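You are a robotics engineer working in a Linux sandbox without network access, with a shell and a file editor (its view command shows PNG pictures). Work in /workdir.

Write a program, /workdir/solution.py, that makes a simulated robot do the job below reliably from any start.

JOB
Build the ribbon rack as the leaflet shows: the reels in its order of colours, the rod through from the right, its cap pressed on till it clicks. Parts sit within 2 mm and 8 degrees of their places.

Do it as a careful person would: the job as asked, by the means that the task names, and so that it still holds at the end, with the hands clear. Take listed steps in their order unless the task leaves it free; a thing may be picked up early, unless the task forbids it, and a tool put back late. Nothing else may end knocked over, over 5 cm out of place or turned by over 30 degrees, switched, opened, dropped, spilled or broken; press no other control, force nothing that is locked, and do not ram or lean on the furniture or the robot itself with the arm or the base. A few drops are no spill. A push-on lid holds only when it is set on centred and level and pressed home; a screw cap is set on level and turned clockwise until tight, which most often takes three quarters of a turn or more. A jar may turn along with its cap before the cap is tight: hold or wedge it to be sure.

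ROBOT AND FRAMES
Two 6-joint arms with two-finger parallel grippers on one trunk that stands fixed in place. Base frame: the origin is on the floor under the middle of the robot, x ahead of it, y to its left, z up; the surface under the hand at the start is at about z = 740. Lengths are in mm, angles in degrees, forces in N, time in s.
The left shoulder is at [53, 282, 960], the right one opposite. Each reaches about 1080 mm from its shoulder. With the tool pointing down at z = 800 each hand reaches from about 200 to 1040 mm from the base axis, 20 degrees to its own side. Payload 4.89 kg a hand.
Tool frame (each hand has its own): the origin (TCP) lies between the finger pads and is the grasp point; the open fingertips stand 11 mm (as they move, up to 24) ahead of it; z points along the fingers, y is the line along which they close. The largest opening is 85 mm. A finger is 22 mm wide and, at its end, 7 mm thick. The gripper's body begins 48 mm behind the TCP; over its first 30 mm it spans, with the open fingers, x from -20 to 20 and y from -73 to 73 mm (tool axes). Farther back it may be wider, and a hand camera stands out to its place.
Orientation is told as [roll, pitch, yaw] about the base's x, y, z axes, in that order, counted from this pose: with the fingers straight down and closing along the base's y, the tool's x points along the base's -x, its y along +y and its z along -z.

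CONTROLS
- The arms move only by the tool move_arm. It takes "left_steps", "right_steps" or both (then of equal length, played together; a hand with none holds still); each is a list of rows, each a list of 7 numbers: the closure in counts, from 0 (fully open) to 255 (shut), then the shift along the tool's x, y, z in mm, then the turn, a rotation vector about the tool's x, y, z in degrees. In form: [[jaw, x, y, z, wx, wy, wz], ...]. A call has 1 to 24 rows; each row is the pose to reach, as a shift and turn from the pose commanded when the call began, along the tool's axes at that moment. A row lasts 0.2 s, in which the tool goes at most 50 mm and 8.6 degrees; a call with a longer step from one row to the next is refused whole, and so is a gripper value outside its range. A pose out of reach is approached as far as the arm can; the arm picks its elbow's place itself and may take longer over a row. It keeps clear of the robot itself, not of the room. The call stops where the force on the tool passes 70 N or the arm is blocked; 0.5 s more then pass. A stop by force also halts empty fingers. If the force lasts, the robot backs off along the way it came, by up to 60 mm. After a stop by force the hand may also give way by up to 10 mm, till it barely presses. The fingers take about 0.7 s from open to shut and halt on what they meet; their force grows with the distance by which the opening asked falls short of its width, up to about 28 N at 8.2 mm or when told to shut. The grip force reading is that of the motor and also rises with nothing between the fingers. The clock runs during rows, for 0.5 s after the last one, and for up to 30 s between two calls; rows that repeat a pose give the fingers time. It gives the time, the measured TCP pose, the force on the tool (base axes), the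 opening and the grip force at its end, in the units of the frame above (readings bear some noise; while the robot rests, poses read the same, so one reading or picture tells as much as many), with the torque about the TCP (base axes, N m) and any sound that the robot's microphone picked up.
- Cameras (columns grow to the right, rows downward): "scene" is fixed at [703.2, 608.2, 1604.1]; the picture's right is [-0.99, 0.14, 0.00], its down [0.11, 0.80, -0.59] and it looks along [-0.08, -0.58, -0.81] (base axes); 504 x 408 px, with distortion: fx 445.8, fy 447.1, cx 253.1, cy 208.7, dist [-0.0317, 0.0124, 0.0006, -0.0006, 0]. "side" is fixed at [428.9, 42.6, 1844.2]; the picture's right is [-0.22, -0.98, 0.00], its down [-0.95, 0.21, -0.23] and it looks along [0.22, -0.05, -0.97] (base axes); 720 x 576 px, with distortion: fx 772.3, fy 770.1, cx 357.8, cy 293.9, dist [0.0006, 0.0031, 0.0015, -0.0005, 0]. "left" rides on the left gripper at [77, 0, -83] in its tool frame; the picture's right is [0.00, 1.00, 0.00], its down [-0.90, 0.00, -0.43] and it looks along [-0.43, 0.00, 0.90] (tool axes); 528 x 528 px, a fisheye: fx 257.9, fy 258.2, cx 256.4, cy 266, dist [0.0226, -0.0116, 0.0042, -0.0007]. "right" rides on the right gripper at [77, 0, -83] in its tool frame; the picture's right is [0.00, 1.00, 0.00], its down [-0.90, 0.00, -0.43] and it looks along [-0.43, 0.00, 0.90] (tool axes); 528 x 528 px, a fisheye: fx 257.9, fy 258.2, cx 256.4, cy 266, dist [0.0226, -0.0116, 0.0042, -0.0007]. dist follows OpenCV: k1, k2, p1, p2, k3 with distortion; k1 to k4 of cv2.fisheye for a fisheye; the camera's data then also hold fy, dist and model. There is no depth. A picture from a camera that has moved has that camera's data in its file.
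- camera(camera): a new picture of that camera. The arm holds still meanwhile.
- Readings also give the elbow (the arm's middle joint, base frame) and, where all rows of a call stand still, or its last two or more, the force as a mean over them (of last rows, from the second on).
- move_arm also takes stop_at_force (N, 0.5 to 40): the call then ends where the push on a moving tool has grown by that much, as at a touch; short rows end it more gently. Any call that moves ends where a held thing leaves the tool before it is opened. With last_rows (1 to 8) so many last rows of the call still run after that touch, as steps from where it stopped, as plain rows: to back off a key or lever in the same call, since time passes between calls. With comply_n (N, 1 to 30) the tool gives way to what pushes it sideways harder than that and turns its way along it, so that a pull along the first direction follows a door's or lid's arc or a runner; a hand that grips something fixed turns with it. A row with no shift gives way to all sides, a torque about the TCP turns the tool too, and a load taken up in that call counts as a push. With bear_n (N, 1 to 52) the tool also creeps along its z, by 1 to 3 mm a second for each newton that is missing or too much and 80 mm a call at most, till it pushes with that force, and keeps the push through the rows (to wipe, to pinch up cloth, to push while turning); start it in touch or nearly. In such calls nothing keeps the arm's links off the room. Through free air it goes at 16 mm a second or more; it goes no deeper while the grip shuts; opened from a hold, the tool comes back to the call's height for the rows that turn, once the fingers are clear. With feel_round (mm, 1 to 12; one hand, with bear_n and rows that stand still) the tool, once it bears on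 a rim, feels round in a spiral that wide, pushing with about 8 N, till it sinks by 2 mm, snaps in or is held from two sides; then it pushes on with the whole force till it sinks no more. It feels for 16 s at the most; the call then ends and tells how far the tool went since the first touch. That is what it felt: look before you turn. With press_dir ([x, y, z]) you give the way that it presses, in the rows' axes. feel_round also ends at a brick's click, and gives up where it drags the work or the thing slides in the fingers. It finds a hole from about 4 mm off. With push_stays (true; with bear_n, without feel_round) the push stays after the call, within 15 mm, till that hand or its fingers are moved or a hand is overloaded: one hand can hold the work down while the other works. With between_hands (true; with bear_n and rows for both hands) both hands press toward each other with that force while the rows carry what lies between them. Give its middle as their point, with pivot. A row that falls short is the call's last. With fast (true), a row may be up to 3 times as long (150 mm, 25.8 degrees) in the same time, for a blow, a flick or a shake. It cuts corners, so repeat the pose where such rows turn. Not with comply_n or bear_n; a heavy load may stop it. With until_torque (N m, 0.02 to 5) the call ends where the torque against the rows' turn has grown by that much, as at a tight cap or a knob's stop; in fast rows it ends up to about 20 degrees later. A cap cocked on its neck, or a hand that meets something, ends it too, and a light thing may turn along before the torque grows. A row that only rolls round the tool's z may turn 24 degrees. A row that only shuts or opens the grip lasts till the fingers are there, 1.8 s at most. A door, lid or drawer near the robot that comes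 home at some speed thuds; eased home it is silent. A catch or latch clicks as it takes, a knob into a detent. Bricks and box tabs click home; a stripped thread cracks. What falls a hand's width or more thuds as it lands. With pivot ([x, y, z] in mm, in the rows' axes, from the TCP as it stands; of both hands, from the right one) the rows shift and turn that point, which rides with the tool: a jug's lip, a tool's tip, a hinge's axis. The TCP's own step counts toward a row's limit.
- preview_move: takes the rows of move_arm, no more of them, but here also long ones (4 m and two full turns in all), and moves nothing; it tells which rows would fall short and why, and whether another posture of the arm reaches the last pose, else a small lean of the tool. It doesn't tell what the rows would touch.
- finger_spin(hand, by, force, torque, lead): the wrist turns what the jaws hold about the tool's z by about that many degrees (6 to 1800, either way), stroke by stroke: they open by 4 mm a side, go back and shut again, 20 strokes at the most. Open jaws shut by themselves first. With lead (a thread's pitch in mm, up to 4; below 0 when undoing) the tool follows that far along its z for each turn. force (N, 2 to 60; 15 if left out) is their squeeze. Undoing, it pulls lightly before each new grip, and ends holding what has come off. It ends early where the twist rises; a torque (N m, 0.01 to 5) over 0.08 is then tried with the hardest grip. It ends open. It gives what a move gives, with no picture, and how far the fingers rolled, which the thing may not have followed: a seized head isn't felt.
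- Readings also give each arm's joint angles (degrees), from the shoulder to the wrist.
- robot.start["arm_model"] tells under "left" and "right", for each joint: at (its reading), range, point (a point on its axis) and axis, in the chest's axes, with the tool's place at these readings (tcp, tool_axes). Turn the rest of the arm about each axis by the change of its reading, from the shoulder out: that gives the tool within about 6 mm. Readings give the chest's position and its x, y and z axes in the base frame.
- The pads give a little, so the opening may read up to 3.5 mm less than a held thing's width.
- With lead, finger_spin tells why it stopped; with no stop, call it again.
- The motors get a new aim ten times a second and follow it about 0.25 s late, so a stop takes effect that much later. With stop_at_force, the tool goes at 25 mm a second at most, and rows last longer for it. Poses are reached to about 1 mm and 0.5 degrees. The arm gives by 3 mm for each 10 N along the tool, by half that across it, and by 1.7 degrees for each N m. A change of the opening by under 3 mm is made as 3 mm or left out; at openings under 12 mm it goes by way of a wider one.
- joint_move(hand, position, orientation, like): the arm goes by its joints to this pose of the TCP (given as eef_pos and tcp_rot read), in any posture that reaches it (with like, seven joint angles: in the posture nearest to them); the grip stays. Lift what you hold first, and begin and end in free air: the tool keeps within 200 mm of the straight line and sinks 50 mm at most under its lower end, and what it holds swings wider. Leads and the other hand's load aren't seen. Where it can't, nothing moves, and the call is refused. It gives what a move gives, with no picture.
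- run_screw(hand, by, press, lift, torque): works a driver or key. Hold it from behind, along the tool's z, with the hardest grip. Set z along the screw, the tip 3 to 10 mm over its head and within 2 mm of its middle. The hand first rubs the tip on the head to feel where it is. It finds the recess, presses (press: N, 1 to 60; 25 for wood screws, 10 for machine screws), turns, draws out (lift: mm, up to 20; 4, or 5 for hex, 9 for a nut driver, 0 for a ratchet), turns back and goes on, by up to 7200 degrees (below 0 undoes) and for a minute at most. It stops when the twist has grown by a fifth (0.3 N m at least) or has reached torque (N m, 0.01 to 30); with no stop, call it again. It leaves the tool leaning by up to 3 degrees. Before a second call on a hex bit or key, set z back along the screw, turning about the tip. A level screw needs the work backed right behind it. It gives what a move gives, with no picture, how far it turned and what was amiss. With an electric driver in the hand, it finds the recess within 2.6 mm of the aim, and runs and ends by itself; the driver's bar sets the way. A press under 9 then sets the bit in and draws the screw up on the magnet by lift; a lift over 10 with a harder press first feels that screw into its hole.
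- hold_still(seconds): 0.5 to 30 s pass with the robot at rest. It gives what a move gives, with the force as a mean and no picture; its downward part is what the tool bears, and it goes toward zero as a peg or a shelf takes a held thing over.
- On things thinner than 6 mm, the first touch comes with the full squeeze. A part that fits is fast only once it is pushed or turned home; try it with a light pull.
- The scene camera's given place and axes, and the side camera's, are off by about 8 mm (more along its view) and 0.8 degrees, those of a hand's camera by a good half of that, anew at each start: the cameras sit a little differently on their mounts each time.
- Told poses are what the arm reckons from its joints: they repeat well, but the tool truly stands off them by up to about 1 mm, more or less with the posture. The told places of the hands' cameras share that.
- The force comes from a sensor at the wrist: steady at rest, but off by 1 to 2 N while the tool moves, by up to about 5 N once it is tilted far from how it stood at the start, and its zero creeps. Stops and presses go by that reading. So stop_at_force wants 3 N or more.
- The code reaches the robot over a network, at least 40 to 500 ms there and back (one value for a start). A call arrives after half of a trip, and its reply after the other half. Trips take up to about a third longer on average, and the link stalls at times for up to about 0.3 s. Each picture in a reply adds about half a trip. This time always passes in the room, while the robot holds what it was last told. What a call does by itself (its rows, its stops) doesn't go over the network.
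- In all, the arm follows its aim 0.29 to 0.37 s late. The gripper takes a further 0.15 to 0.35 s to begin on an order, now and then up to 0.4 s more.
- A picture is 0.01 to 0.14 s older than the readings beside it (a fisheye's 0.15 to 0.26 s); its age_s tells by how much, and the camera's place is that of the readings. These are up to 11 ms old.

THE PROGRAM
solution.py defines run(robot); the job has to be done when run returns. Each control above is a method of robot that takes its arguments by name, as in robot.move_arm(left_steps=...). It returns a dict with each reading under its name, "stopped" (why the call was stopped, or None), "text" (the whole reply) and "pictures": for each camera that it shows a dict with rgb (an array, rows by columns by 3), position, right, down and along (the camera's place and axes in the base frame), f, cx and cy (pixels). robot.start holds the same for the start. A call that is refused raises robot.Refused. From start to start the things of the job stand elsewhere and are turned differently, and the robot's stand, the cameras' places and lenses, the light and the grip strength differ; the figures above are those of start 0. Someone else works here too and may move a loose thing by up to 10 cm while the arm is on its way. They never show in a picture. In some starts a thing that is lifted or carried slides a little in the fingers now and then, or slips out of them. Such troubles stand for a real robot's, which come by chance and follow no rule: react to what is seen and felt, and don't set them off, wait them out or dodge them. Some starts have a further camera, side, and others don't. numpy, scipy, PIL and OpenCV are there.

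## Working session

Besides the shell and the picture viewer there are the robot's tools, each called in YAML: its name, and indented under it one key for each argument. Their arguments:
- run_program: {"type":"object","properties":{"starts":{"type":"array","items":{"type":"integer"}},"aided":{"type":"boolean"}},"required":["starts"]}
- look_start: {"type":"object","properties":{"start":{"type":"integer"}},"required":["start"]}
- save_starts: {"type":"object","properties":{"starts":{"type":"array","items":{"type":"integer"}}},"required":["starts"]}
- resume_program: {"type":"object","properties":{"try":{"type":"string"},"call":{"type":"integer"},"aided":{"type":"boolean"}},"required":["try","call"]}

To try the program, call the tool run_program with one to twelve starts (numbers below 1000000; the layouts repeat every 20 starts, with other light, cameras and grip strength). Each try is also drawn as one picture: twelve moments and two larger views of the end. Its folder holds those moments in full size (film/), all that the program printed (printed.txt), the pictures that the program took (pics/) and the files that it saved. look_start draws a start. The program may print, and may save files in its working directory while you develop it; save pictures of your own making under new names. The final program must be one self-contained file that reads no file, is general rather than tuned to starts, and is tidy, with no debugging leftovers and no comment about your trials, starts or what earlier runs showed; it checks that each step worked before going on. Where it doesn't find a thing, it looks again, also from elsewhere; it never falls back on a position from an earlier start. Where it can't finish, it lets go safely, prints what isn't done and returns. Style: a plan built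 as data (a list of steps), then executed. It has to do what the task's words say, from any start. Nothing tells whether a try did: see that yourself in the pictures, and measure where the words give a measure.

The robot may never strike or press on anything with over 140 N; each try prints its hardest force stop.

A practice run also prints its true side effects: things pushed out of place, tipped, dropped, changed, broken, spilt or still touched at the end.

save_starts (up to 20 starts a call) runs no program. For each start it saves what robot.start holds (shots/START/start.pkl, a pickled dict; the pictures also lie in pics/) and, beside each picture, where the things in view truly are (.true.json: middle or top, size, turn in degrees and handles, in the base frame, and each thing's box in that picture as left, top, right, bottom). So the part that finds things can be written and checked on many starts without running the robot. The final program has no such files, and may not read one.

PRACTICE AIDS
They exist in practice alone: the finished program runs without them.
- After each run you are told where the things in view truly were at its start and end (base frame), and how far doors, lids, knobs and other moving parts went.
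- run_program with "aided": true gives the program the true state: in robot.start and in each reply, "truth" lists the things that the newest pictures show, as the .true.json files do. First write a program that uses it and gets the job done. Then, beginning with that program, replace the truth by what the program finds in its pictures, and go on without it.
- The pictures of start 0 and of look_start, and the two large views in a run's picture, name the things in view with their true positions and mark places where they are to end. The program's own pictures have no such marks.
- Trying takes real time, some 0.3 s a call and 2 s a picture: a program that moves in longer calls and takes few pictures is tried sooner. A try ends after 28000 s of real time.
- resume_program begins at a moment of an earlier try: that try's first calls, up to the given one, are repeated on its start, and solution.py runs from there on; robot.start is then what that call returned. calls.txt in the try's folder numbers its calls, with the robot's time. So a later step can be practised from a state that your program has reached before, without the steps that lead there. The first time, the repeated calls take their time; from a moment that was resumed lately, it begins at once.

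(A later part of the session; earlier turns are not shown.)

View /workdir/v/leaf.png

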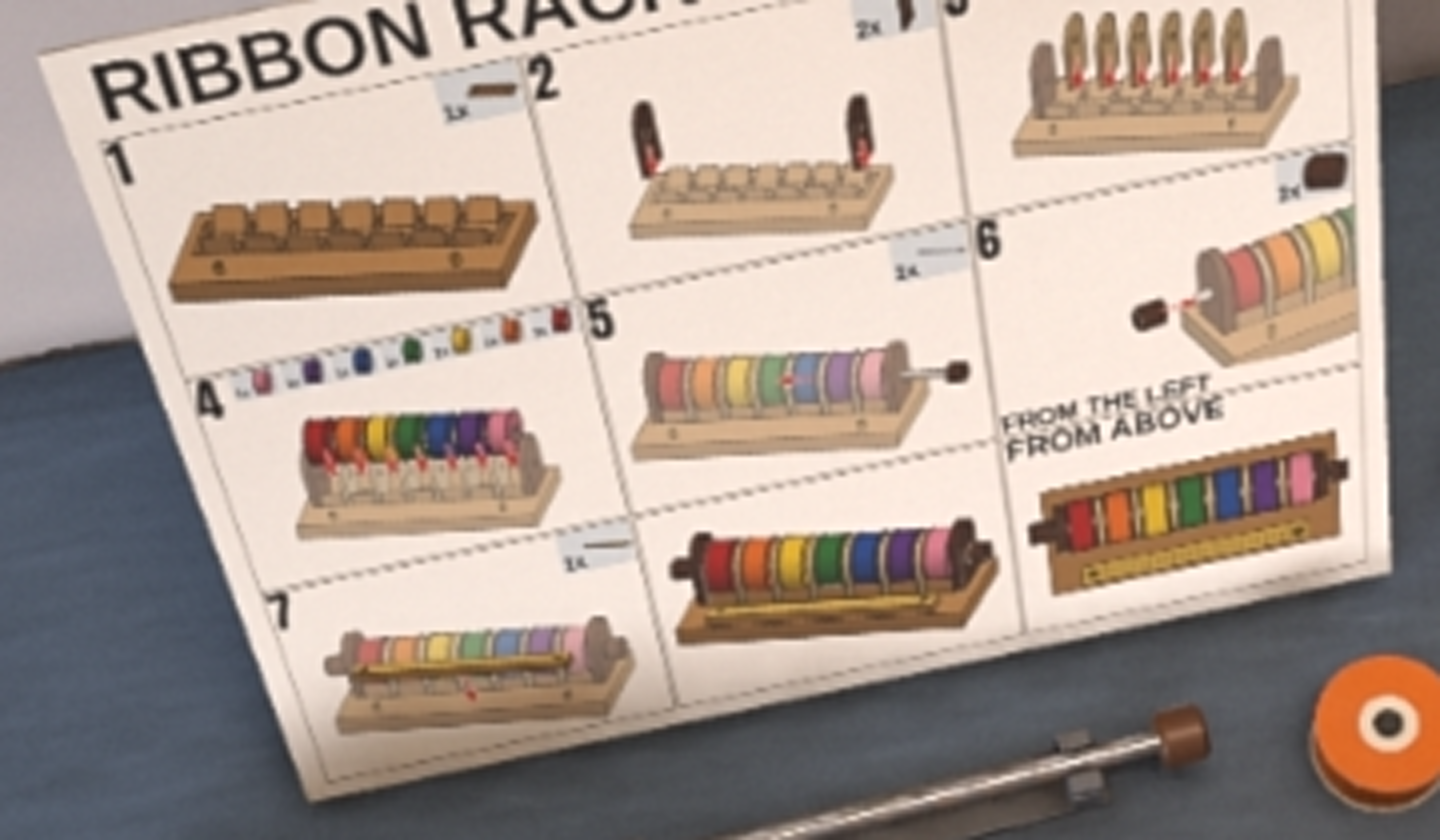

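View /workdir/v/side0.png

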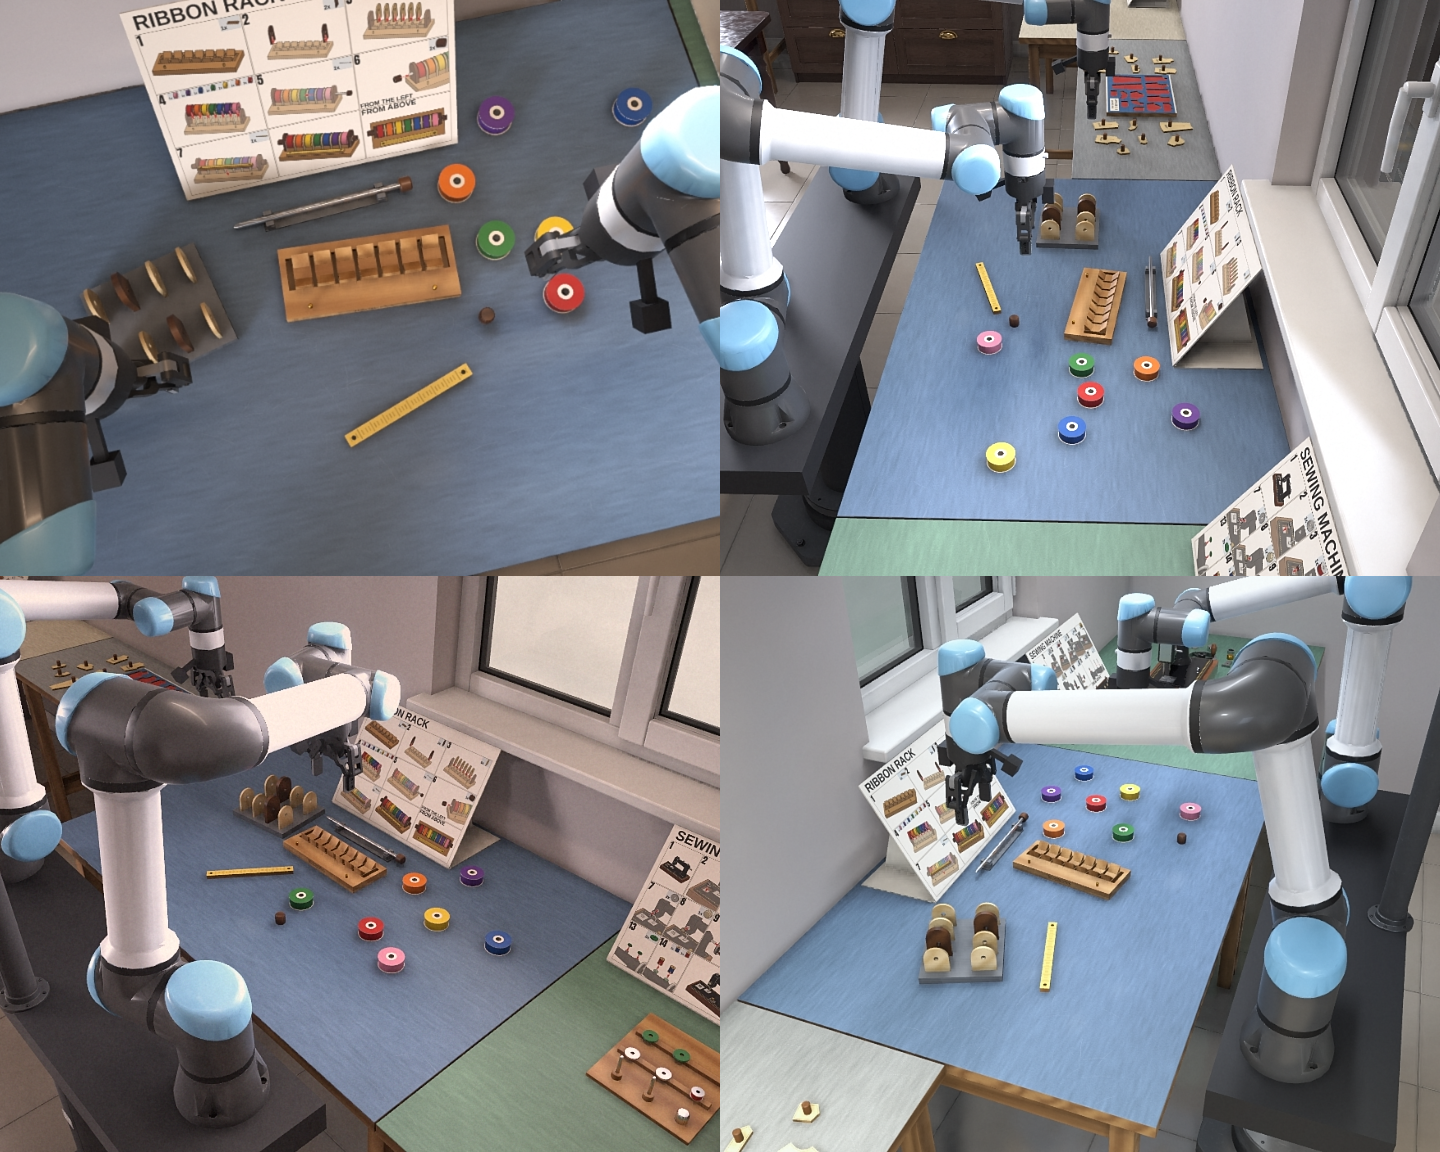

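View /workdir/v/side1.png

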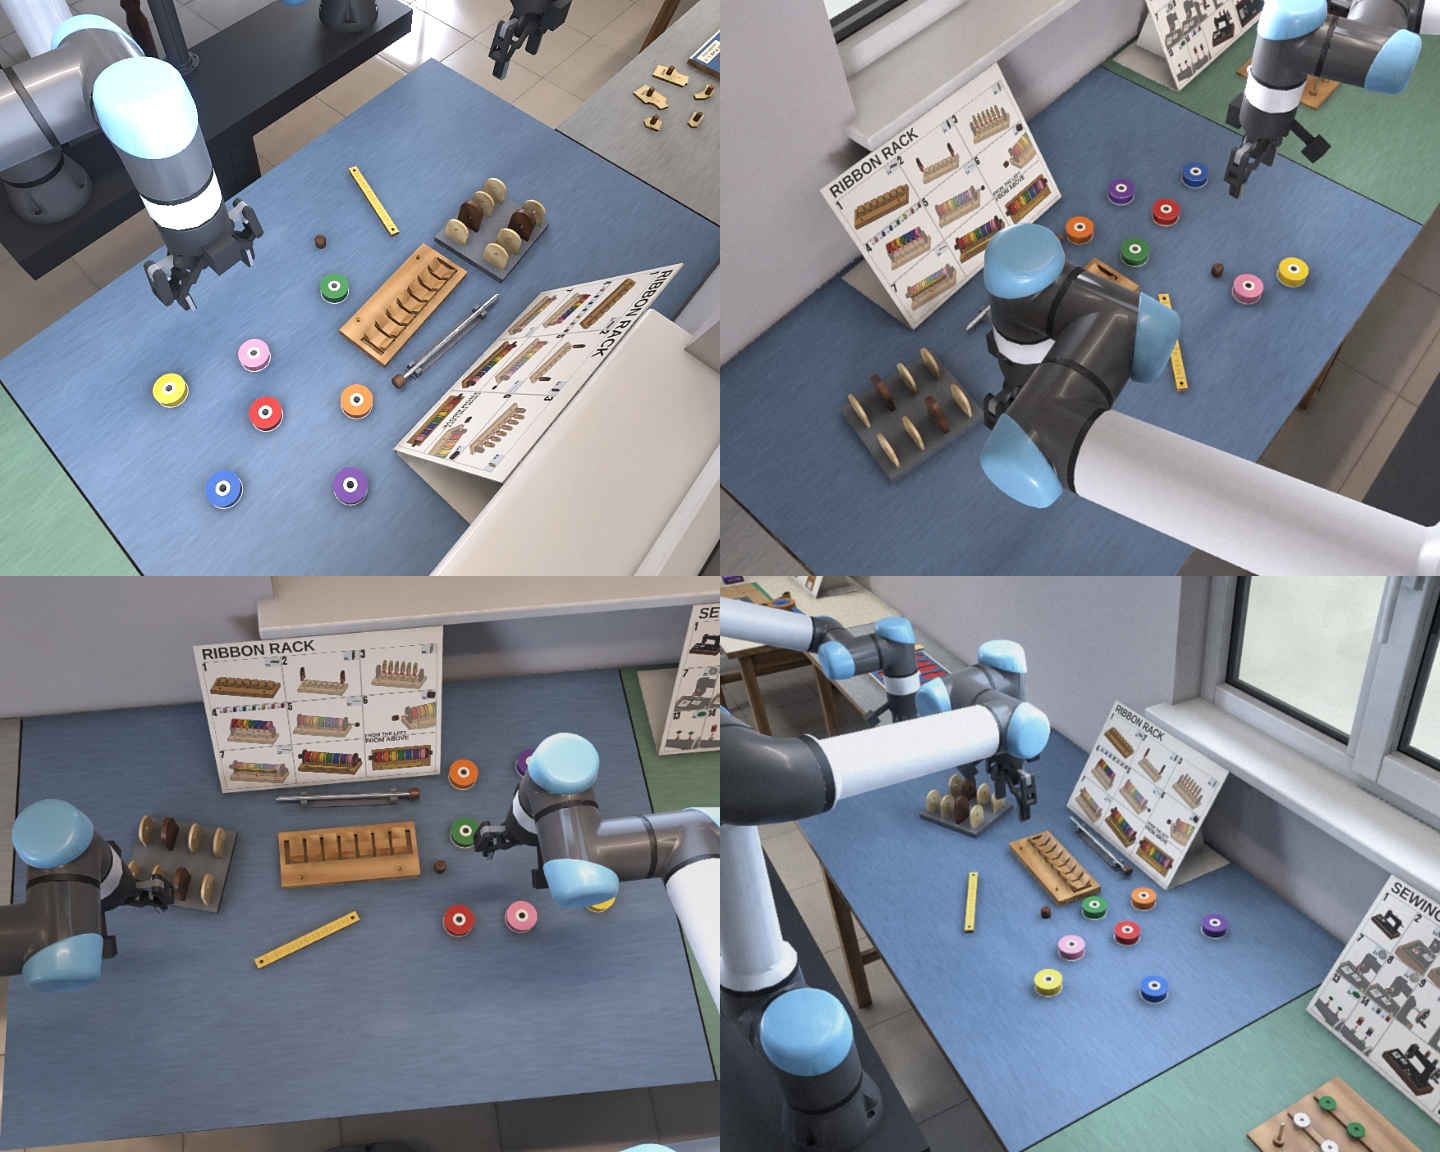

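View /workdir/v/side2.png

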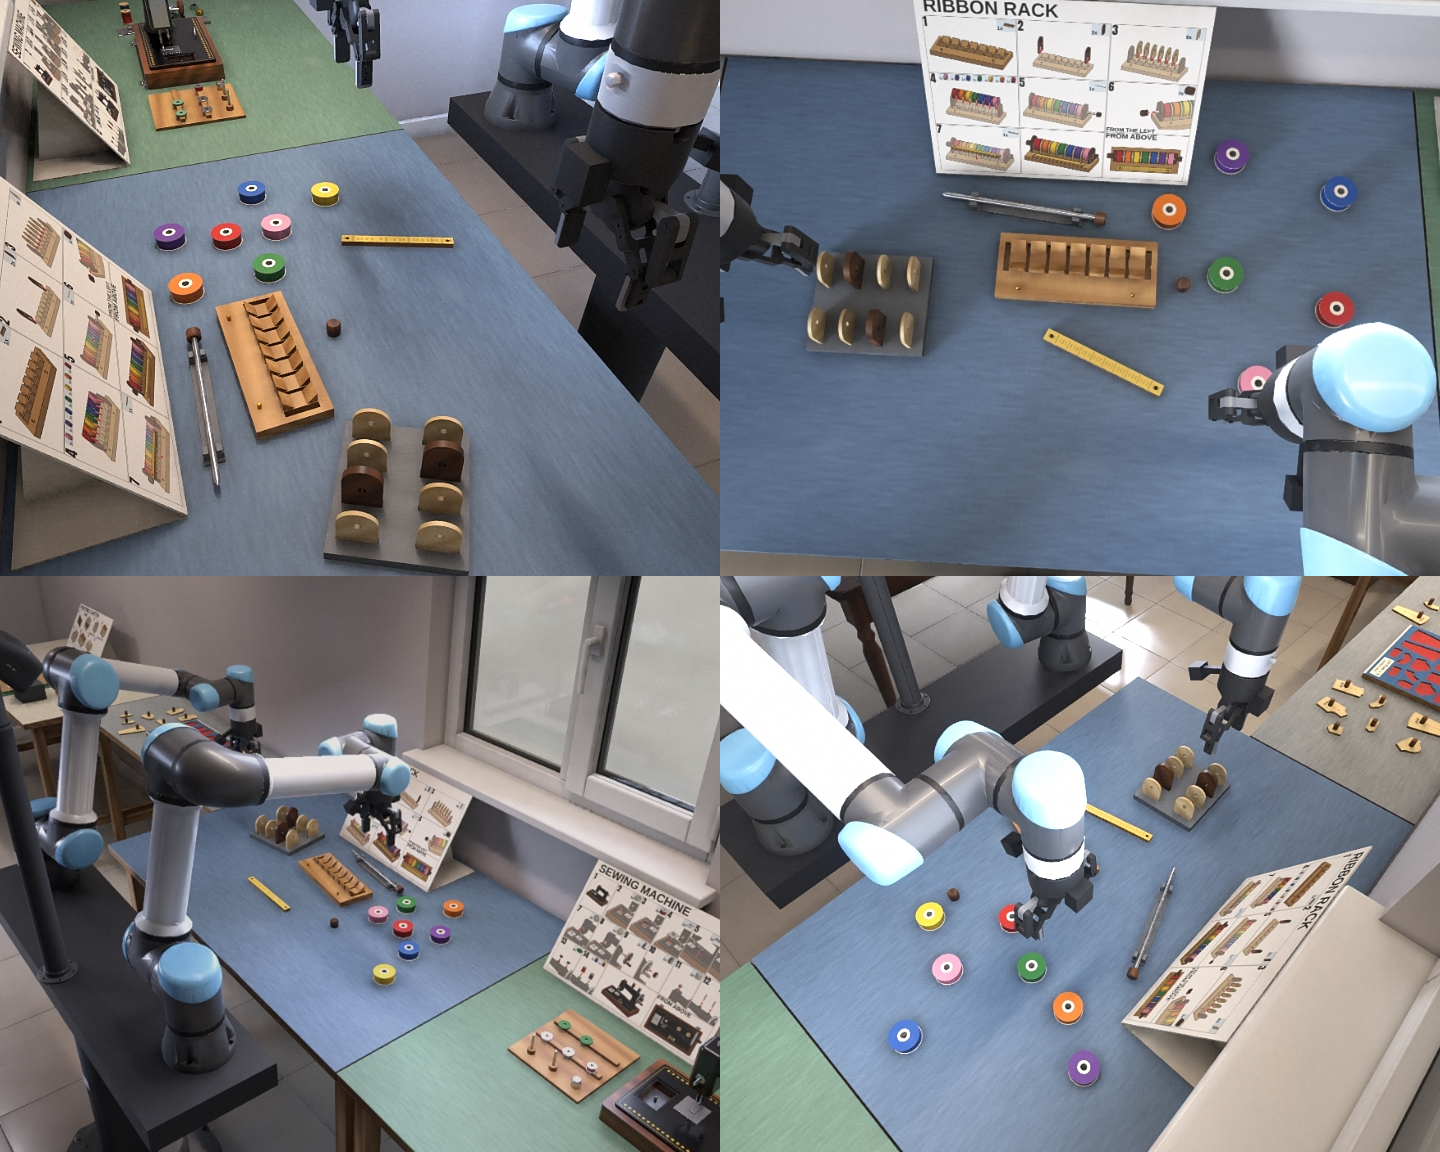

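```bash
cd /workdir; python3 -c "
import json,glob,pickle,numpy as np
for s in range(20):
    names={}
    for f in glob.glob(f'shots/{s}/pics/*.true.json'):
        for t in json.load(open(f))['things']:
            names[(t['name'],tuple(t['centre']))]=t
    d=pickle.load(open(f'shots/{s}/start.pkl','rb'))
    T=list(names.values())
    b=[t for t in T if t['name']=='rack base'][0]
    dv=np.array([t['centre'] for t in T if t['name'] in('divider','end cheek')])
    r=np.array([t['centre'] for t in T if t['name'] in('ribbon reel',)])
    print(s,'base',b['centre'],b['yaw'],'| holder',dv.mean(0).round(),len(dv),[t['yaw'] for t in T if t['name']=='divider'][0],'| reels',r.min(0)[:2],r.max(0)[:2],len(r),set(t['name'] for t in T)-{'divider','end cheek','ribbon reel','rack base'},d['chest position'],d['arm_model']['left']['point'][0], d['left_eef_pos'],d['right_eef_pos'])
"
```

```text
0 base [714.0, -28.0, 758.0] -94.0 | holder [718. 283. 780.] 8 -77.0 | reels [ 622. -482.] [ 916. -187.] 7 set() [-0.1, 0.0, 960.0] [60.0, 420.0, 0.0] [567.1, 258.9, 1059.0] [591.6, -227.6, 1091.2]
1 base [676.0, -6.0, 758.0] -99.0 | holder [601. 328. 780.] 8 -92.0 | reels [ 442. -470.] [ 851. -148.] 7 set() [-0.1, 0.0, 960.0] [60.0, 420.0, 0.0] [656.4, 359.4, 1079.3] [535.8, -163.9, 1042.2]
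2 base [662.0, 3.0, 758.0] -90.0 | holder [698. 262. 780.] 8 -82.0 | reels [ 503. -460.] [848. -71.] 7 set() [-0.0, 0.1, 959.9] [60.0, 420.0, 0.0] [582.6, 329.7, 1054.3] [543.0, -138.9, 1070.7]
3 base [603.0, -2.0, 758.0] 171.0 | holder [704. 336. 780.] 8 -67.0 | reels [ 410. -453.] [ 780. -148.] 7 set() [-0.1, 0.0, 960.0] [60.0, 420.0, 0.0] [673.7, 300.1, 1067.0] [544.9, -239.1, 1014.0]
4 base [718.0, -89.0, 758.0] -86.0 | holder [732. 160. 780.] 8 -85.0 | reels [ 548. -539.] [ 880. -161.] 7 set() [-0.1, 0.1, 959.8] [60.0, 420.0, 0.0] [635.7, 248.9, 1056.1] [626.6, -376.1, 1060.5]
5 base [729.0, 66.0, 758.0] -92.0 | holder [815. 382. 780.] 8 -102.0 | reels [ 469. -374.] [ 848. -104.] 7 set() [-0.1, -0.1, 960.0] [60.0, 420.0, 0.0] [550.9, 360.6, 1055.7] [543.3, -139.1, 1065.8]
6 base [735.0, -17.0, 758.0] -90.0 | holder [748. 296. 780.] 8 -106.0 | reels [ 587. -465.] [ 889. -202.] 7 set() [0.0, -0.0, 960.1] [60.0, 420.0, 0.0] [570.6, 301.1, 1069.8] [624.7, -267.5, 1015.6]
7 base [717.0, -1.0, 758.0] -93.0 | holder [656. 329. 780.] 8 -64.0 | reels [ 514. -442.] [ 894. -177.] 7 set() [-0.1, -0.0, 959.9] [60.0, 420.0, 0.0] [521.8, 286.6, 987.9] [532.8, -174.3, 1082.3]
8 base [738.0, 58.0, 758.0] 92.0 | holder [639. 320. 780.] 8 -117.0 | reels [ 535. -382.] [ 840. -137.] 7 set() [-0.1, 0.0, 960.1] [60.0, 420.0, 0.0] [480.0, 347.6, 1082.1] [545.0, -130.8, 1086.3]
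9 base [777.0, -82.0, 758.0] -91.0 | holder [705. 240. 780.] 8 -90.0 | reels [ 608. -522.] [ 991. -227.] 7 set() [0.0, -0.1, 959.9] [60.0, 420.0, 0.0] [663.1, 262.5, 1084.4] [525.6, -303.9, 1069.2]
10 base [713.0, 1.0, 758.0] -97.0 | holder [749. 304. 780.] 8 -79.0 | reels [ 552. -424.] [ 881. -218.] 7 set() [-0.1, -0.1, 960.0] [60.0, 420.0, 0.0] [660.5, 377.0, 991.1] [643.9, -275.6, 1044.4]
11 base [458.0, -52.0, 758.0] -18.0 | holder [588. 271. 780.] 8 -88.0 | reels [ 415. -536.] [ 842. -246.] 7 set() [-0.2, 0.1, 960.1] [60.0, 420.0, 0.0] [676.1, 201.9, 1020.1] [693.8, -260.0, 989.3]
12 base [769.0, -13.0, 758.0] 79.0 | holder [801. 314. 780.] 8 -71.0 | reels [ 535. -429.] [ 911. -175.] 7 set() [0.0, -0.1, 960.1] [60.0, 420.0, 0.0] [560.0, 282.9, 1064.4] [633.7, -192.4, 1067.9]
13 base [597.0, 65.0, 758.0] -33.0 | holder [694. 331. 780.] 8 -113.0 | reels [ 551. -473.] [ 760. -104.] 7 set() [0.1, 0.0, 959.9] [60.0, 420.0, 0.0] [518.4, 403.1, 1061.1] [544.5, -134.0, 993.3]
14 base [614.0, -79.0, 758.0] 179.0 | holder [632. 204. 780.] 8 -63.0 | reels [ 476. -592.] [ 852. -216.] 7 set() [0.1, 0.1, 960.0] [60.0, 420.0, 0.0] [641.1, 214.6, 1069.3] [578.1, -231.2, 1024.3]
15 base [619.0, -107.0, 758.0] -107.0 | holder [750. 223. 780.] 8 -91.0 | reels [ 529. -554.] [ 833. -211.] 7 set() [0.1, 0.1, 959.8] [60.0, 420.0, 0.0] [649.7, 209.6, 1042.6] [678.4, -277.4, 1041.6]
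16 base [716.0, 22.0, 758.0] -91.0 | holder [597. 280. 780.] 8 -65.0 | reels [ 551. -468.] [ 961. -160.] 7 set() [0.1, -0.0, 959.9] [60.0, 420.0, 0.0] [675.6, 299.6, 1044.0] [683.6, -260.1, 1008.0]
17 base [690.0, -139.0, 758.0] -89.0 | holder [771. 108. 780.] 8 -91.0 | reels [ 592. -576.] [ 832. -317.] 7 set() [0.0, -0.0, 960.0] [60.0, 420.0, 0.0] [541.8, 142.3, 1060.3] [538.8, -295.9, 1027.5]
18 base [655.0, -22.0, 758.0] -81.0 | holder [698. 256. 780.] 8 -91.0 | reels [ 434. -462.] [ 850. -209.] 7 set() [0.0, 0.0, 959.8] [60.0, 420.0, 0.0] [585.5, 217.5, 1055.8] [629.7, -273.1, 1036.7]
19 base [688.0, -56.0, 758.0] -89.0 | holder [701. 239. 780.] 8 -119.0 | reels [ 522. -610.] [ 855. -279.] 7 set() [-0.0, 0.1, 960.1] [60.0, 420.0, 0.0] [678.6, 282.0, 1038.4] [512.3, -227.6, 1042.4]
```

View /workdir/v/side3.png

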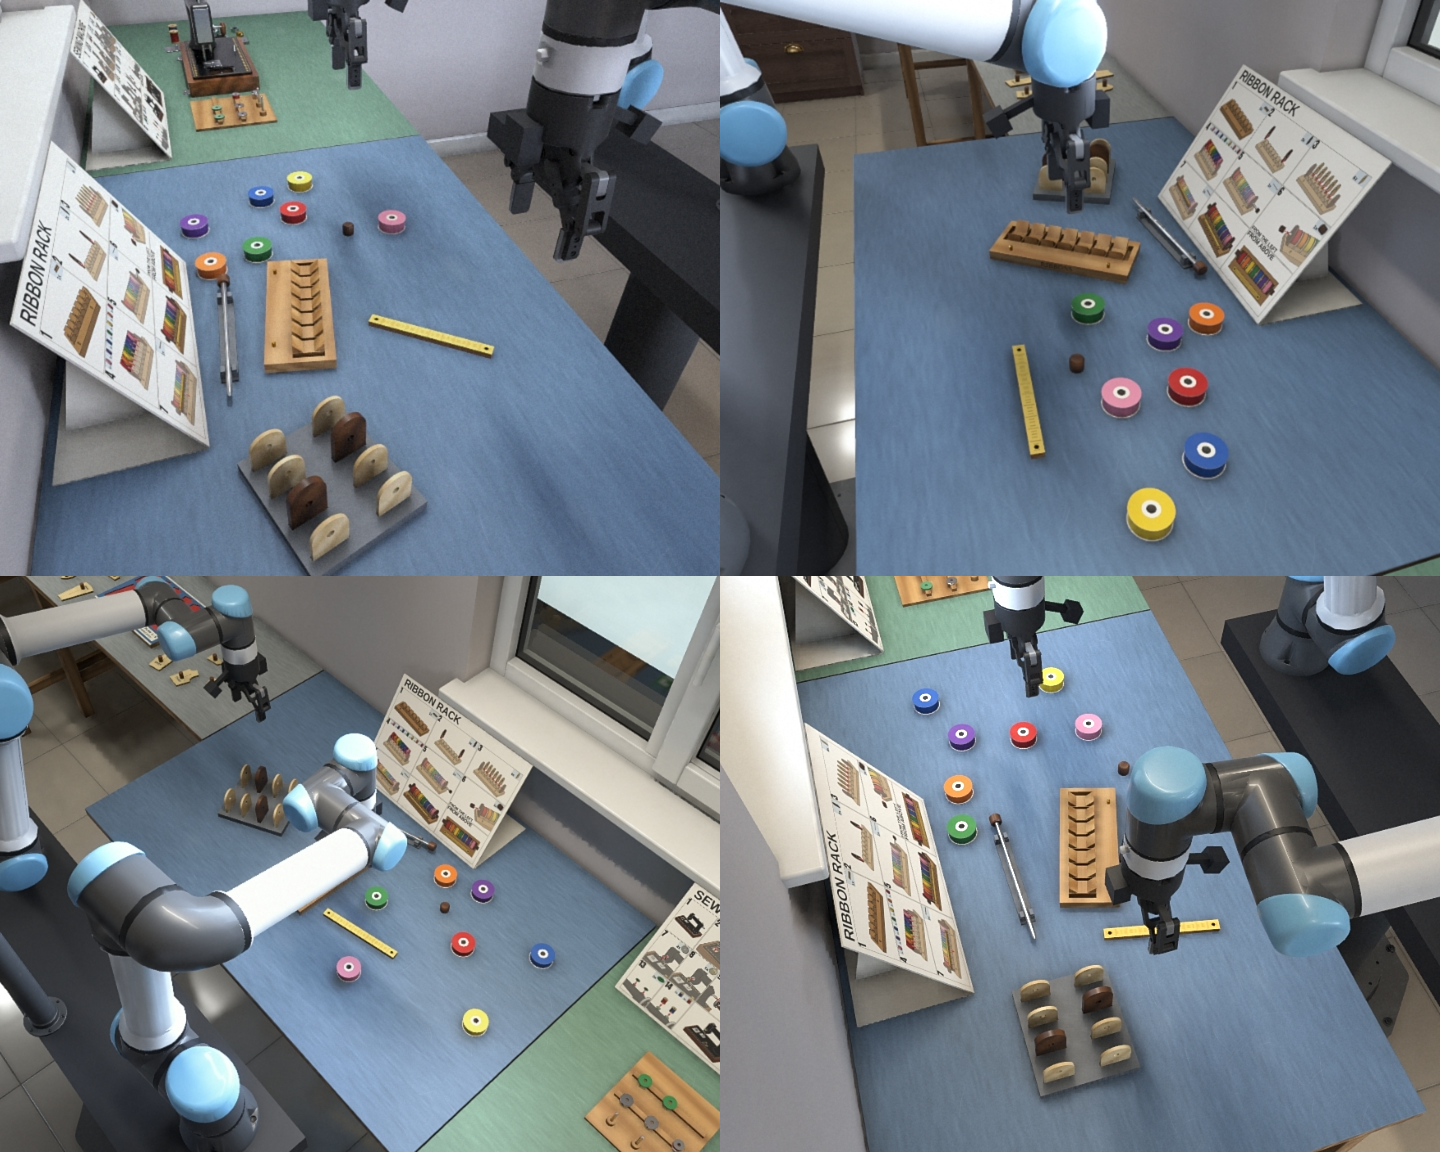

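View /workdir/v/side4.png

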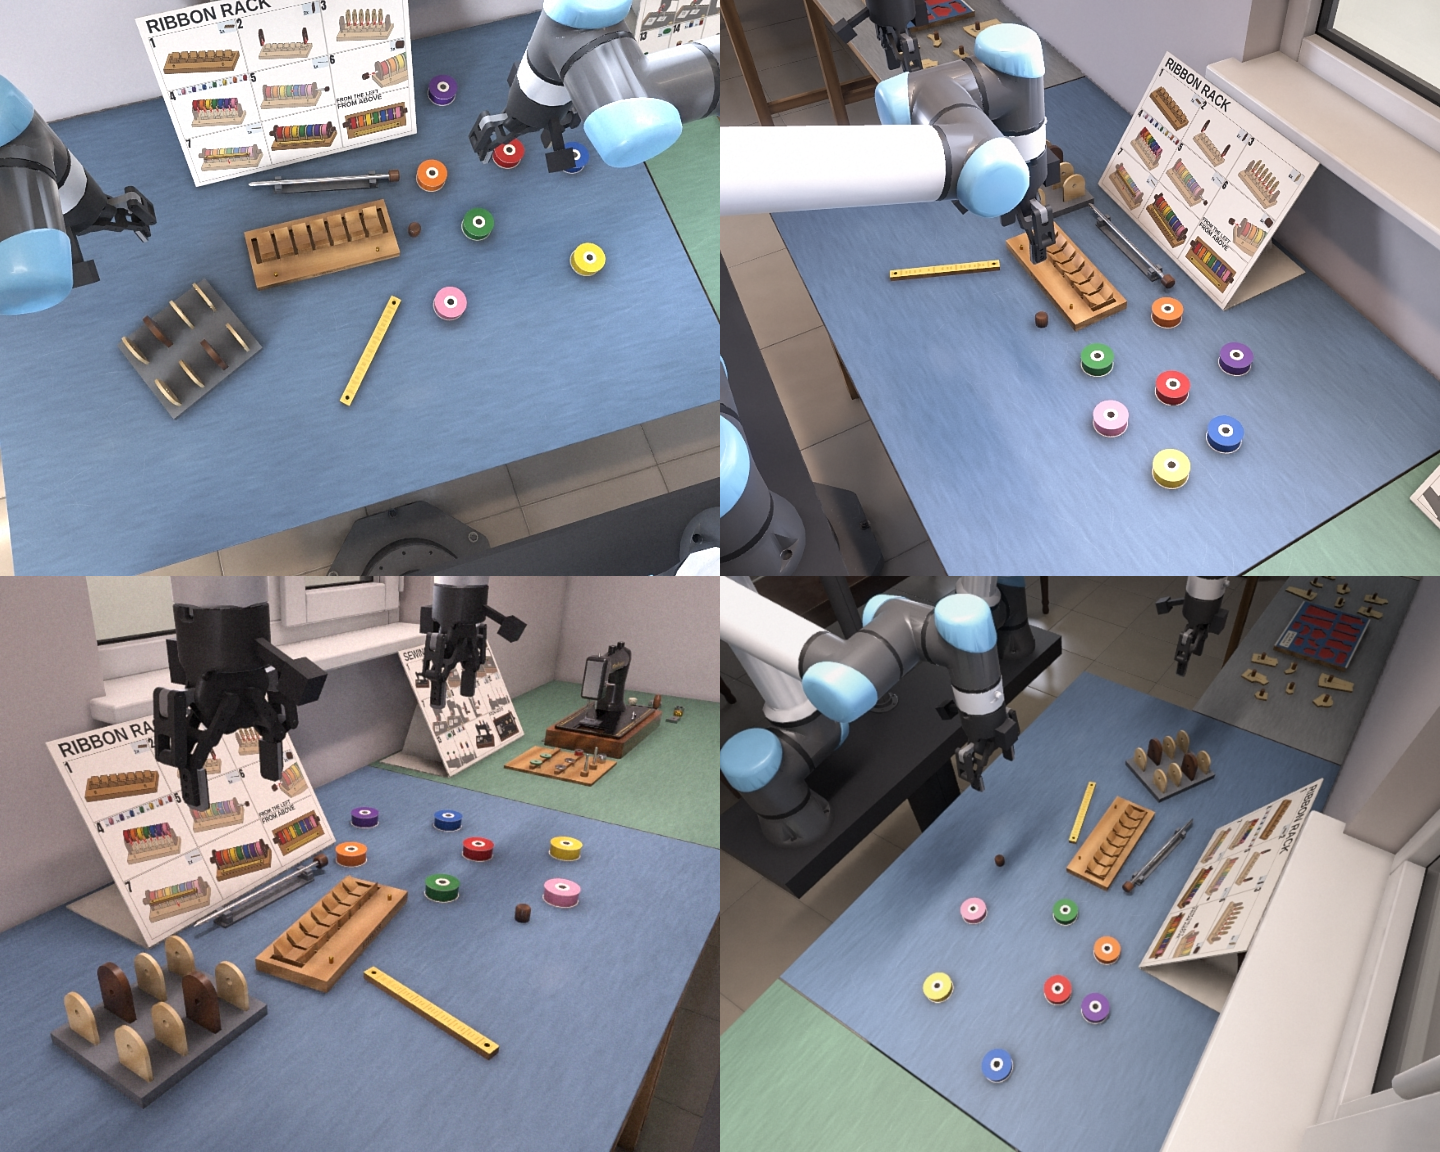

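```bash
cd /workdir; cat > lib0.py <<'EOF'
import numpy as np, time, pickle, os
from scipy.spatial.transform import Rotation as Rot
R0=np.diag([-1.,1,-1])
def rpy(r,p,y): return Rot.from_euler('xyz',[r,p,y],degrees=True).as_matrix()@R0
class Arm:
    def __init__(s,ctx,name): s.c=ctx; s.n=name; s.jaw=0
    @property
    def p(s): return np.array(s.c.last[s.n+'_eef_pos'],float)
    @property
    def R(s): return rpy(*s.c.last[s.n+'_tcp_rot'])
    def go(s,p,R=None,jaw=None,step=45,astep=8,hold=1,**kw):
        if R is None: R=s.R
        if jaw is not None: s.jaw=jaw
        while True:
            d=s.R.T@(np.array(p,float)-s.p); w=Rot.from_matrix(s.R.T@R).as_rotvec(degrees=True)
            n=int(max(1,np.ceil(np.linalg.norm(d)/step),np.ceil(np.linalg.norm(w)/astep)))
            m=min(n,24-hold)
            rows=[[s.jaw,*(d*(i+1)/n),*(w*(i+1)/n)] for i in range(m)]
            rows+=[rows[-1]]*hold
            rows=[[float(x) for x in r] for r in rows]
            r=s.c.call('move_arm',**{s.n+'_steps':rows},**kw)
            if m==n or r['stopped']: return r
class Ctx:
    def __init__(s,robot): s.r=robot; s.last=dict(robot.start); s.L=Arm(s,'left'); s.Rr=Arm(s,'right'); s.shots=[]
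    def call(s,name,**kw):
        r=getattr(s.r,name)(**kw)
        s.last.update({k:v for k,v in r.items()})
        return r
    def shot(s,cam,tag=''):
        r=s.call('camera',camera=cam)
        d={k:v for k,v in s.last.items() if k not in('pictures','arm_model')}
        d['pic']=r['pictures'][cam]; d['cam']=cam; d['tag']=tag
        s.shots.append(d); return d
    def save(s,name): pickle.dump(s.shots,open(name,'wb'))
EOF
cat > solution.py <<'EOF'
import sys,os
print(os.getcwd(), os.listdir('.'))
sys.path.insert(0,'/workdir')
from lib0 import *
def run(robot):
    c=Ctx(robot)
    print(robot.start.keys()); print(robot.start.get('truth'))
    t=time.time()
    r=c.Rr.go([690,-28,900],rpy(0,0,0))
    print(time.time()-t, r.keys(), r.get('pictures',{}).keys()); print(r['text'])
    t=time.time()
    d=c.shot('right'); print(time.time()-t, d['text'], d.get('truth'))
    c.save('e1.pkl')
EOF
```

```text
(no output)
```

run_program:
  starts: [0]
  aided: true

```text
start 0: the program ran to its end; ended at 3 s after 2 calls; force stops 0; side effects: none; picture: runs/002_start0/film.png
truly, at the start (base frame, mm): rack base middle [714.0, -28.0, 758.0], turned -94.0 degrees; end cheek middle [757.0, 316.0, 784.0], turned -77.0 degrees; divider middle [658.0, 340.0, 778.0], turned -77.0 degrees; divider middle [669.0, 295.0, 778.0], turned -77.0 degrees; divider middle [690.0, 206.0, 778.0], turned -77.0 degrees; divider middle [746.0, 361.0, 778.0], turned -77.0 degrees; divider middle [767.0, 271.0, 778.0], turned -77.0 degrees; divider middle [778.0, 226.0, 778.0], turned -77.0 degrees; end cheek middle [680.0, 250.0, 784.0], turned -77.0 degrees; ribbon reel middle [622.0, -296.0, 751.0], turned 94.0 degrees; ribbon reel middle [822.0, -187.0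, 751.0], turned 90.0 degrees; ribbon reel middle [708.0, -308.0, 751.0], turned 156.0 degrees; ribbon reel middle [722.0, -221.0, 751.0], turned -170.0 degrees; ribbon reel middle [883.0, -482.0, 751.0], turned -123.0 degrees; ribbon reel middle [916.0, -274.0, 751.0], turned 147.0 degrees; ribbon reel middle [683.0, -431.0, 751.0], turned 67.0 degrees
truly, at the end (base frame, mm): rack base middle [714.0, -28.0, 758.0], turned -94.0 degrees; end cheek middle [757.0, 316.0, 784.0], turned -77.0 degrees; divider middle [658.0, 340.0, 778.0], turned -77.0 degrees; divider middle [669.0, 295.0, 778.0], turned -77.0 degrees; divider middle [690.0, 206.0, 778.0], turned -77.0 degrees; divider middle [746.0, 361.0, 778.0], turned -77.0 degrees; divider middle [767.0, 271.0, 778.0], turned -77.0 degrees; divider middle [778.0, 226.0, 778.0], turned -77.0 degrees; end cheek middle [680.0, 250.0, 784.0], turned -77.0 degrees; ribbon reel middle [622.0, -296.0, 751.0], turned 94.0 degrees; ribbon reel middle [822.0, -187.0, 751.0], turned 90.0 degrees; ribbon reel middle [708.0, -308.0, 751.0], turned 156.0 degrees; ribbon reel middle [722.0, -221.0, 751.0], turned -170.0 degrees; ribbon reel middle [883.0, -482.0, 751.0], turned -123.0 degrees; ribbon reel middle [916.0, -274.0, 751.0], turned 147.0 degrees; ribbon reel middle [683.0, -431.0, 751.0], turned 67.0 degrees
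 73.2, 112.1, 90.0, 21.6]
right_elbow: [306.1, -315.0, 1289.9]
right joints allow a turn about the tool's z of: [150.0, -190.0]
chest position: [-0.2, 0.0, 960.0]
chest axes: [[1.0, 0.0001, 0.0001], [-0.0001, 1.0, 0.0001], [-0.0001, -0.0001, 1.0]]
0.9203791618347168 taken [{'name': 'rack base', 'centre': [714.0, -28.0, 758.0], 'size': [254.0, 106.0, 36.0], 'yaw': -94.0, 'tilt': 0, 'foot_top_z': [740.0, 776.0]}, {'name': 'end cheek', 'centre': [757.0, 316.0, 784.0], 'size': [9.0, 48.0, 78.0], 'yaw': -77.0, 'tilt': 0, 'foot_top_z': [745.0, 823.0]}, {'name': 'divider', 'centre': [658.0, 340.0, 778.0], 'size': [5.0, 48.0, 66.0], 'yaw': -77.0, 'tilt': 0, 'foot_top_z': [745.0, 811.0]}, {'name': 'divider', 'centre': [669.0, 295.0, 778.0], 'size': [5.0, 48.0, 66.0], 'yaw': -77.0, 'tilt': 0, 'foot_top_z': [745.0, 811.0]}, {'name': 'divider', 'centre': [690.0, 206.0, 778.0], 'size': [5.0, 48.0, 66.0], 'yaw': -77.0, 'tilt': 0, 'foot_top_z': [745.0, 811.0]}, {'name': 'divider', 'centre': [746.0, 361.0, 778.0], 'size': [5.0, 48.0, 66.0], 'yaw': -77.0, 'tilt': 0, 'foot_top_z': [745.0, 811.0]}, {'name': 'divider', 'centre': [767.0, 271.0, 778.0], 'size': [5.0, 48.0, 66.0], 'yaw': -77.0, 'tilt': 0, 'foot_top_z': [745.0, 811.0]}, {'name': 'divider', 'centre': [778.0, 226.0, 778.0], 'size': [5.0, 48.0, 66.0], 'yaw': -77.0, 'tilt': 0, 'foot_top_z': [745.0, 811.0]}, {'name': 'end cheek', 'centre': [680.0, 250.0, 784.0], 'size': [9.0, 48.0, 78.0], 'yaw': -77.0, 'tilt': 0, 'foot_top_z': [745.0, 823.0]}, {'name': 'ribbon reel', 'centre': [622.0, -296.0, 751.0], 'size': [54.0, 54.0, 22.0], 'yaw': 94.0, 'tilt': 0, 'foot_top_z': [740.0, 762.0]}, {'name': 'ribbon reel', 'centre': [822.0, -187.0, 751.0], 'size': [54.0, 54.0, 22.0], 'yaw': 90.0, 'tilt': 0, 'foot_top_z': [740.0, 762.0]}, {'name': 'ribbon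 reel', 'centre': [708.0, -308.0, 751.0], 'size': [54.0, 54.0, 22.0], 'yaw': 156.0, 'tilt': 0, 'foot_top_z': [740.0, 762.0]}, {'name': 'ribbon reel', 'centre': [722.0, -221.0, 751.0], 'size': [54.0, 54.0, 22.0], 'yaw': -170.0, 'tilt': 0, 'foot_top_z': [740.0, 762.0]}, {'name': 'ribbon reel', 'centre': [883.0, -482.0, 751.0], 'size': [54.0, 54.0, 22.0], 'yaw': -123.0, 'tilt': 0, 'foot_top_z': [740.0, 762.0]}, {'name': 'ribbon reel', 'centre': [916.0, -274.0, 751.0], 'size': [54.0, 54.0, 22.0], 'yaw': 147.0, 'tilt': 0, 'foot_top_z': [740.0, 762.0]}, {'name': 'ribbon reel', 'centre': [683.0, -431.0, 751.0], 'size': [54.0, 54.0, 22.0], 'yaw': 67.0, 'tilt': 0, 'foot_top_z': [740.0, 762.0]}]
```

```bash
cd /workdir; ls -R runs/002_start0; cut -c1-400 runs/002_start0/printed.txt; cat runs/002_start0/calls.txt; ls
```

```text
runs/002_start0:
calls.txt
e1.pkl
film
film.png
pics
printed.txt
solution.py

runs/002_start0/film:
00_0s.png
01_0s.png
02_0s.png
03_0s.png
04_0s.png
05_0s.png
06_3s.png
07_3s.png
08_3s.png
09_3s.png
10_3s.png
11_3s.png

runs/002_start0/pics:
000_left.json
000_left.png
000_right.json
000_right.png
000_scene.json
000_scene.png
000_side.json
000_side.png
002_right.json
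002_right.png
/workdir/runs/002_start0 ['.link', 'solution.py', 'printed.txt', 'pics']
dict_keys(['stopped', 'text', 'time', 'left_eef_pos', 'left_tcp_rot', 'left_force', 'left_torque', 'left_width', 'left_grasp_force', 'left_joint angles', 'left_elbow', 'right_eef_pos', 'right_tcp_rot', 'right_force', 'right_torque', 'right_width', 'right_grasp_force', 'right_joint angles', 'right_elbow', 'chest position', 'chest axes', 'truth', 'pictures', 'arm_model'])
[{'name': 'rack base', 'centre': [714.0, -28.0, 758.0], 'size': [254.0, 106.0, 36.0], 'yaw': -94.0, 'tilt': 0, 'foot_top_z': [740.0, 776.0]}, {'name': 'end cheek', 'centre': [757.0, 316.0, 784.0], 'size': [9.0, 48.0, 78.0], 'yaw': -77.0, 'tilt': 0, 'foot_top_z': [745.0, 823.0]}, {'name': 'divider', 'centre': [658.0, 340.0, 778.0], 'size': [5.0, 48.0, 66.0], 'yaw': -77.0, 'tilt': 0, 'foot_top_z': [
0.9591517448425293 dict_keys(['stopped', 'text', 'time', 'left_eef_pos', 'left_tcp_rot', 'left_force', 'left_torque', 'left_width', 'left_grasp_force', 'left_joint angles', 'left_elbow', 'right_eef_pos', 'right_tcp_rot', 'right_force', 'right_torque', 'right_width', 'right_grasp_force', 'right_joint angles', 'right_elbow', "right joints allow a turn about the tool's z of", 'chest position', 'chest
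time: 2.4
left_eef_pos: [567.0, 259.2, 1059.1]
left_tcp_rot: [0.0, 0.0, 0.0]
left_force: [0.3, -0.3, 0.4]
left_torque: [0.04, 0.06, 0.0]
left_width: 85.3
left_grasp_force: 0.1
left_joint angles: [3.0, 4.3, 0.0, 97.9, 102.2, 90.0, 3.0]
left_elbow: [91.1, 410.9, 1384.1]
right_eef_pos: [689.7, -26.8, 899.5]
right_tcp_rot: [0.0, 0.1, 0.0]
right_force: [-0.6, -0.6, 0.8]
right_torque: [0.11, -0.06, 0.01]
right_width: 85.3
right_grasp_force: 0.1
right_joint angles: [21.6, 39.1, 0.0, 73.2, 112.1, 90.0, 21.6]
right_elbow: [306.1, -315.0, 1289.9]
right joints allow a turn about the tool's z of: [150.0, -190.0]
chest position: [-0.2, 0.0, 960.0]
chest axes: [[1.0, 0.0001, 0.0001], [-0.0001, 1.0, 0.0001], [-0.0001, -0.0001, 1.0]]
0.9203791618347168 taken [{'name': 'rack base', 'centre': [714.0, -28.0, 758.0], 'size': [254.0, 106.0, 36.0], 'yaw': -94.0, 'tilt': 0, 'foot_top_z': [740.0, 776.0]}, {'name': 'end cheek', 'centre': [757.0, 316.0, 784.0], 'size': [9.0, 48.0, 78.0], 'yaw': -77.0, 'tilt': 0, 'foot_top_z': [745.0, 823.0]}, {'name': 'divider', 'centre': [658.0, 340.0, 778.0], 'size': [5.0, 48.0, 66.0], 'yaw': -77.0, '
1 2.4 s move_arm
2 2.7 s camera
__pycache__
lib0.py
pics
runs
shots
solution.py
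start0
v
```

```bash
cd /workdir; cat >> lib0.py <<'EOF'
CAM=np.array([77,0,-83.]); ALONG=np.array([-.43,0,.903]); ALONG/=np.linalg.norm(ALONG)
def look(arm,target,dist,R):
    p=np.array(target,float)-R@(CAM+ALONG*dist)
    return arm.go(p,R)
EOF
cat > solution.py <<'EOF'
import sys,os
sys.path.insert(0,'/workdir')
from lib0 import *
def run(robot):
    c=Ctx(robot); A=c.Rr; L=c.L
    def v(arm,t,d,r,tag):
        x=look(arm,t,d,rpy(*r)); print(tag,x['stopped'],arm.p,c.last[arm.n+'_joint angles']); c.shot(arm.n,tag)
    B=[714,-28,760]
    v(A,B,200,(0,0,0),'base')
    v(A,B,190,(0,25,0),'base')
    v(A,[714,-100,760],170,(0,25,0),'base')
    v(A,[714,50,760],170,(0,25,0),'base')
    v(A,[714,-120,760],170,(0,0,90),'base')
    v(A,[714,-60,760],180,(0,10,90),'base')
    v(A,[714,-140,760],170,(0,-25,90),'base')
    v(A,[714,-100,760],180,(0,-30,0),'base')
    v(A,[714,30,760],180,(0,-30,0),'base')
    v(A,[615,-160,750],150,(0,0,0),'cap')
    v(A,[615,-160,750],150,(0,25,0),'cap')
    v(A,[615,-160,750],150,(0,-30,0),'cap')
    v(A,[520,-10,750],160,(0,25,0),'ruler')
    v(A,[520,-10,750],160,(0,-30,0),'ruler')
    v(A,[622,-296,750],160,(0,25,0),'reel')
    v(A,[622,-296,750],170,(0,-35,0),'reel')
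    A.go([700,-200,950],rpy(0,0,0))
    v(A,[820,-100,760],180,(0,-10,0),'rod')
    v(A,[820,60,760],180,(0,-10,0),'rod')
    v(A,[930,-20,830],230,(0,-35,0),'leaf')
    v(A,[930,-110,830],200,(0,-35,0),'leaf')
    A.go([600,-300,1000],rpy(0,0,0))
    v(L,[718,283,800],190,(0,25,0),'holder')
    v(L,[718,283,800],190,(0,0,0),'holder')
    v(L,[740,210,790],170,(0,-20,100),'holder')
    L.go([600,250,1000],rpy(0,0,0))
    v(L,[720,370,790],170,(0,-20,-77),'holder')
    c.save('e.pkl')
EOF
```

```text
(no output)
```

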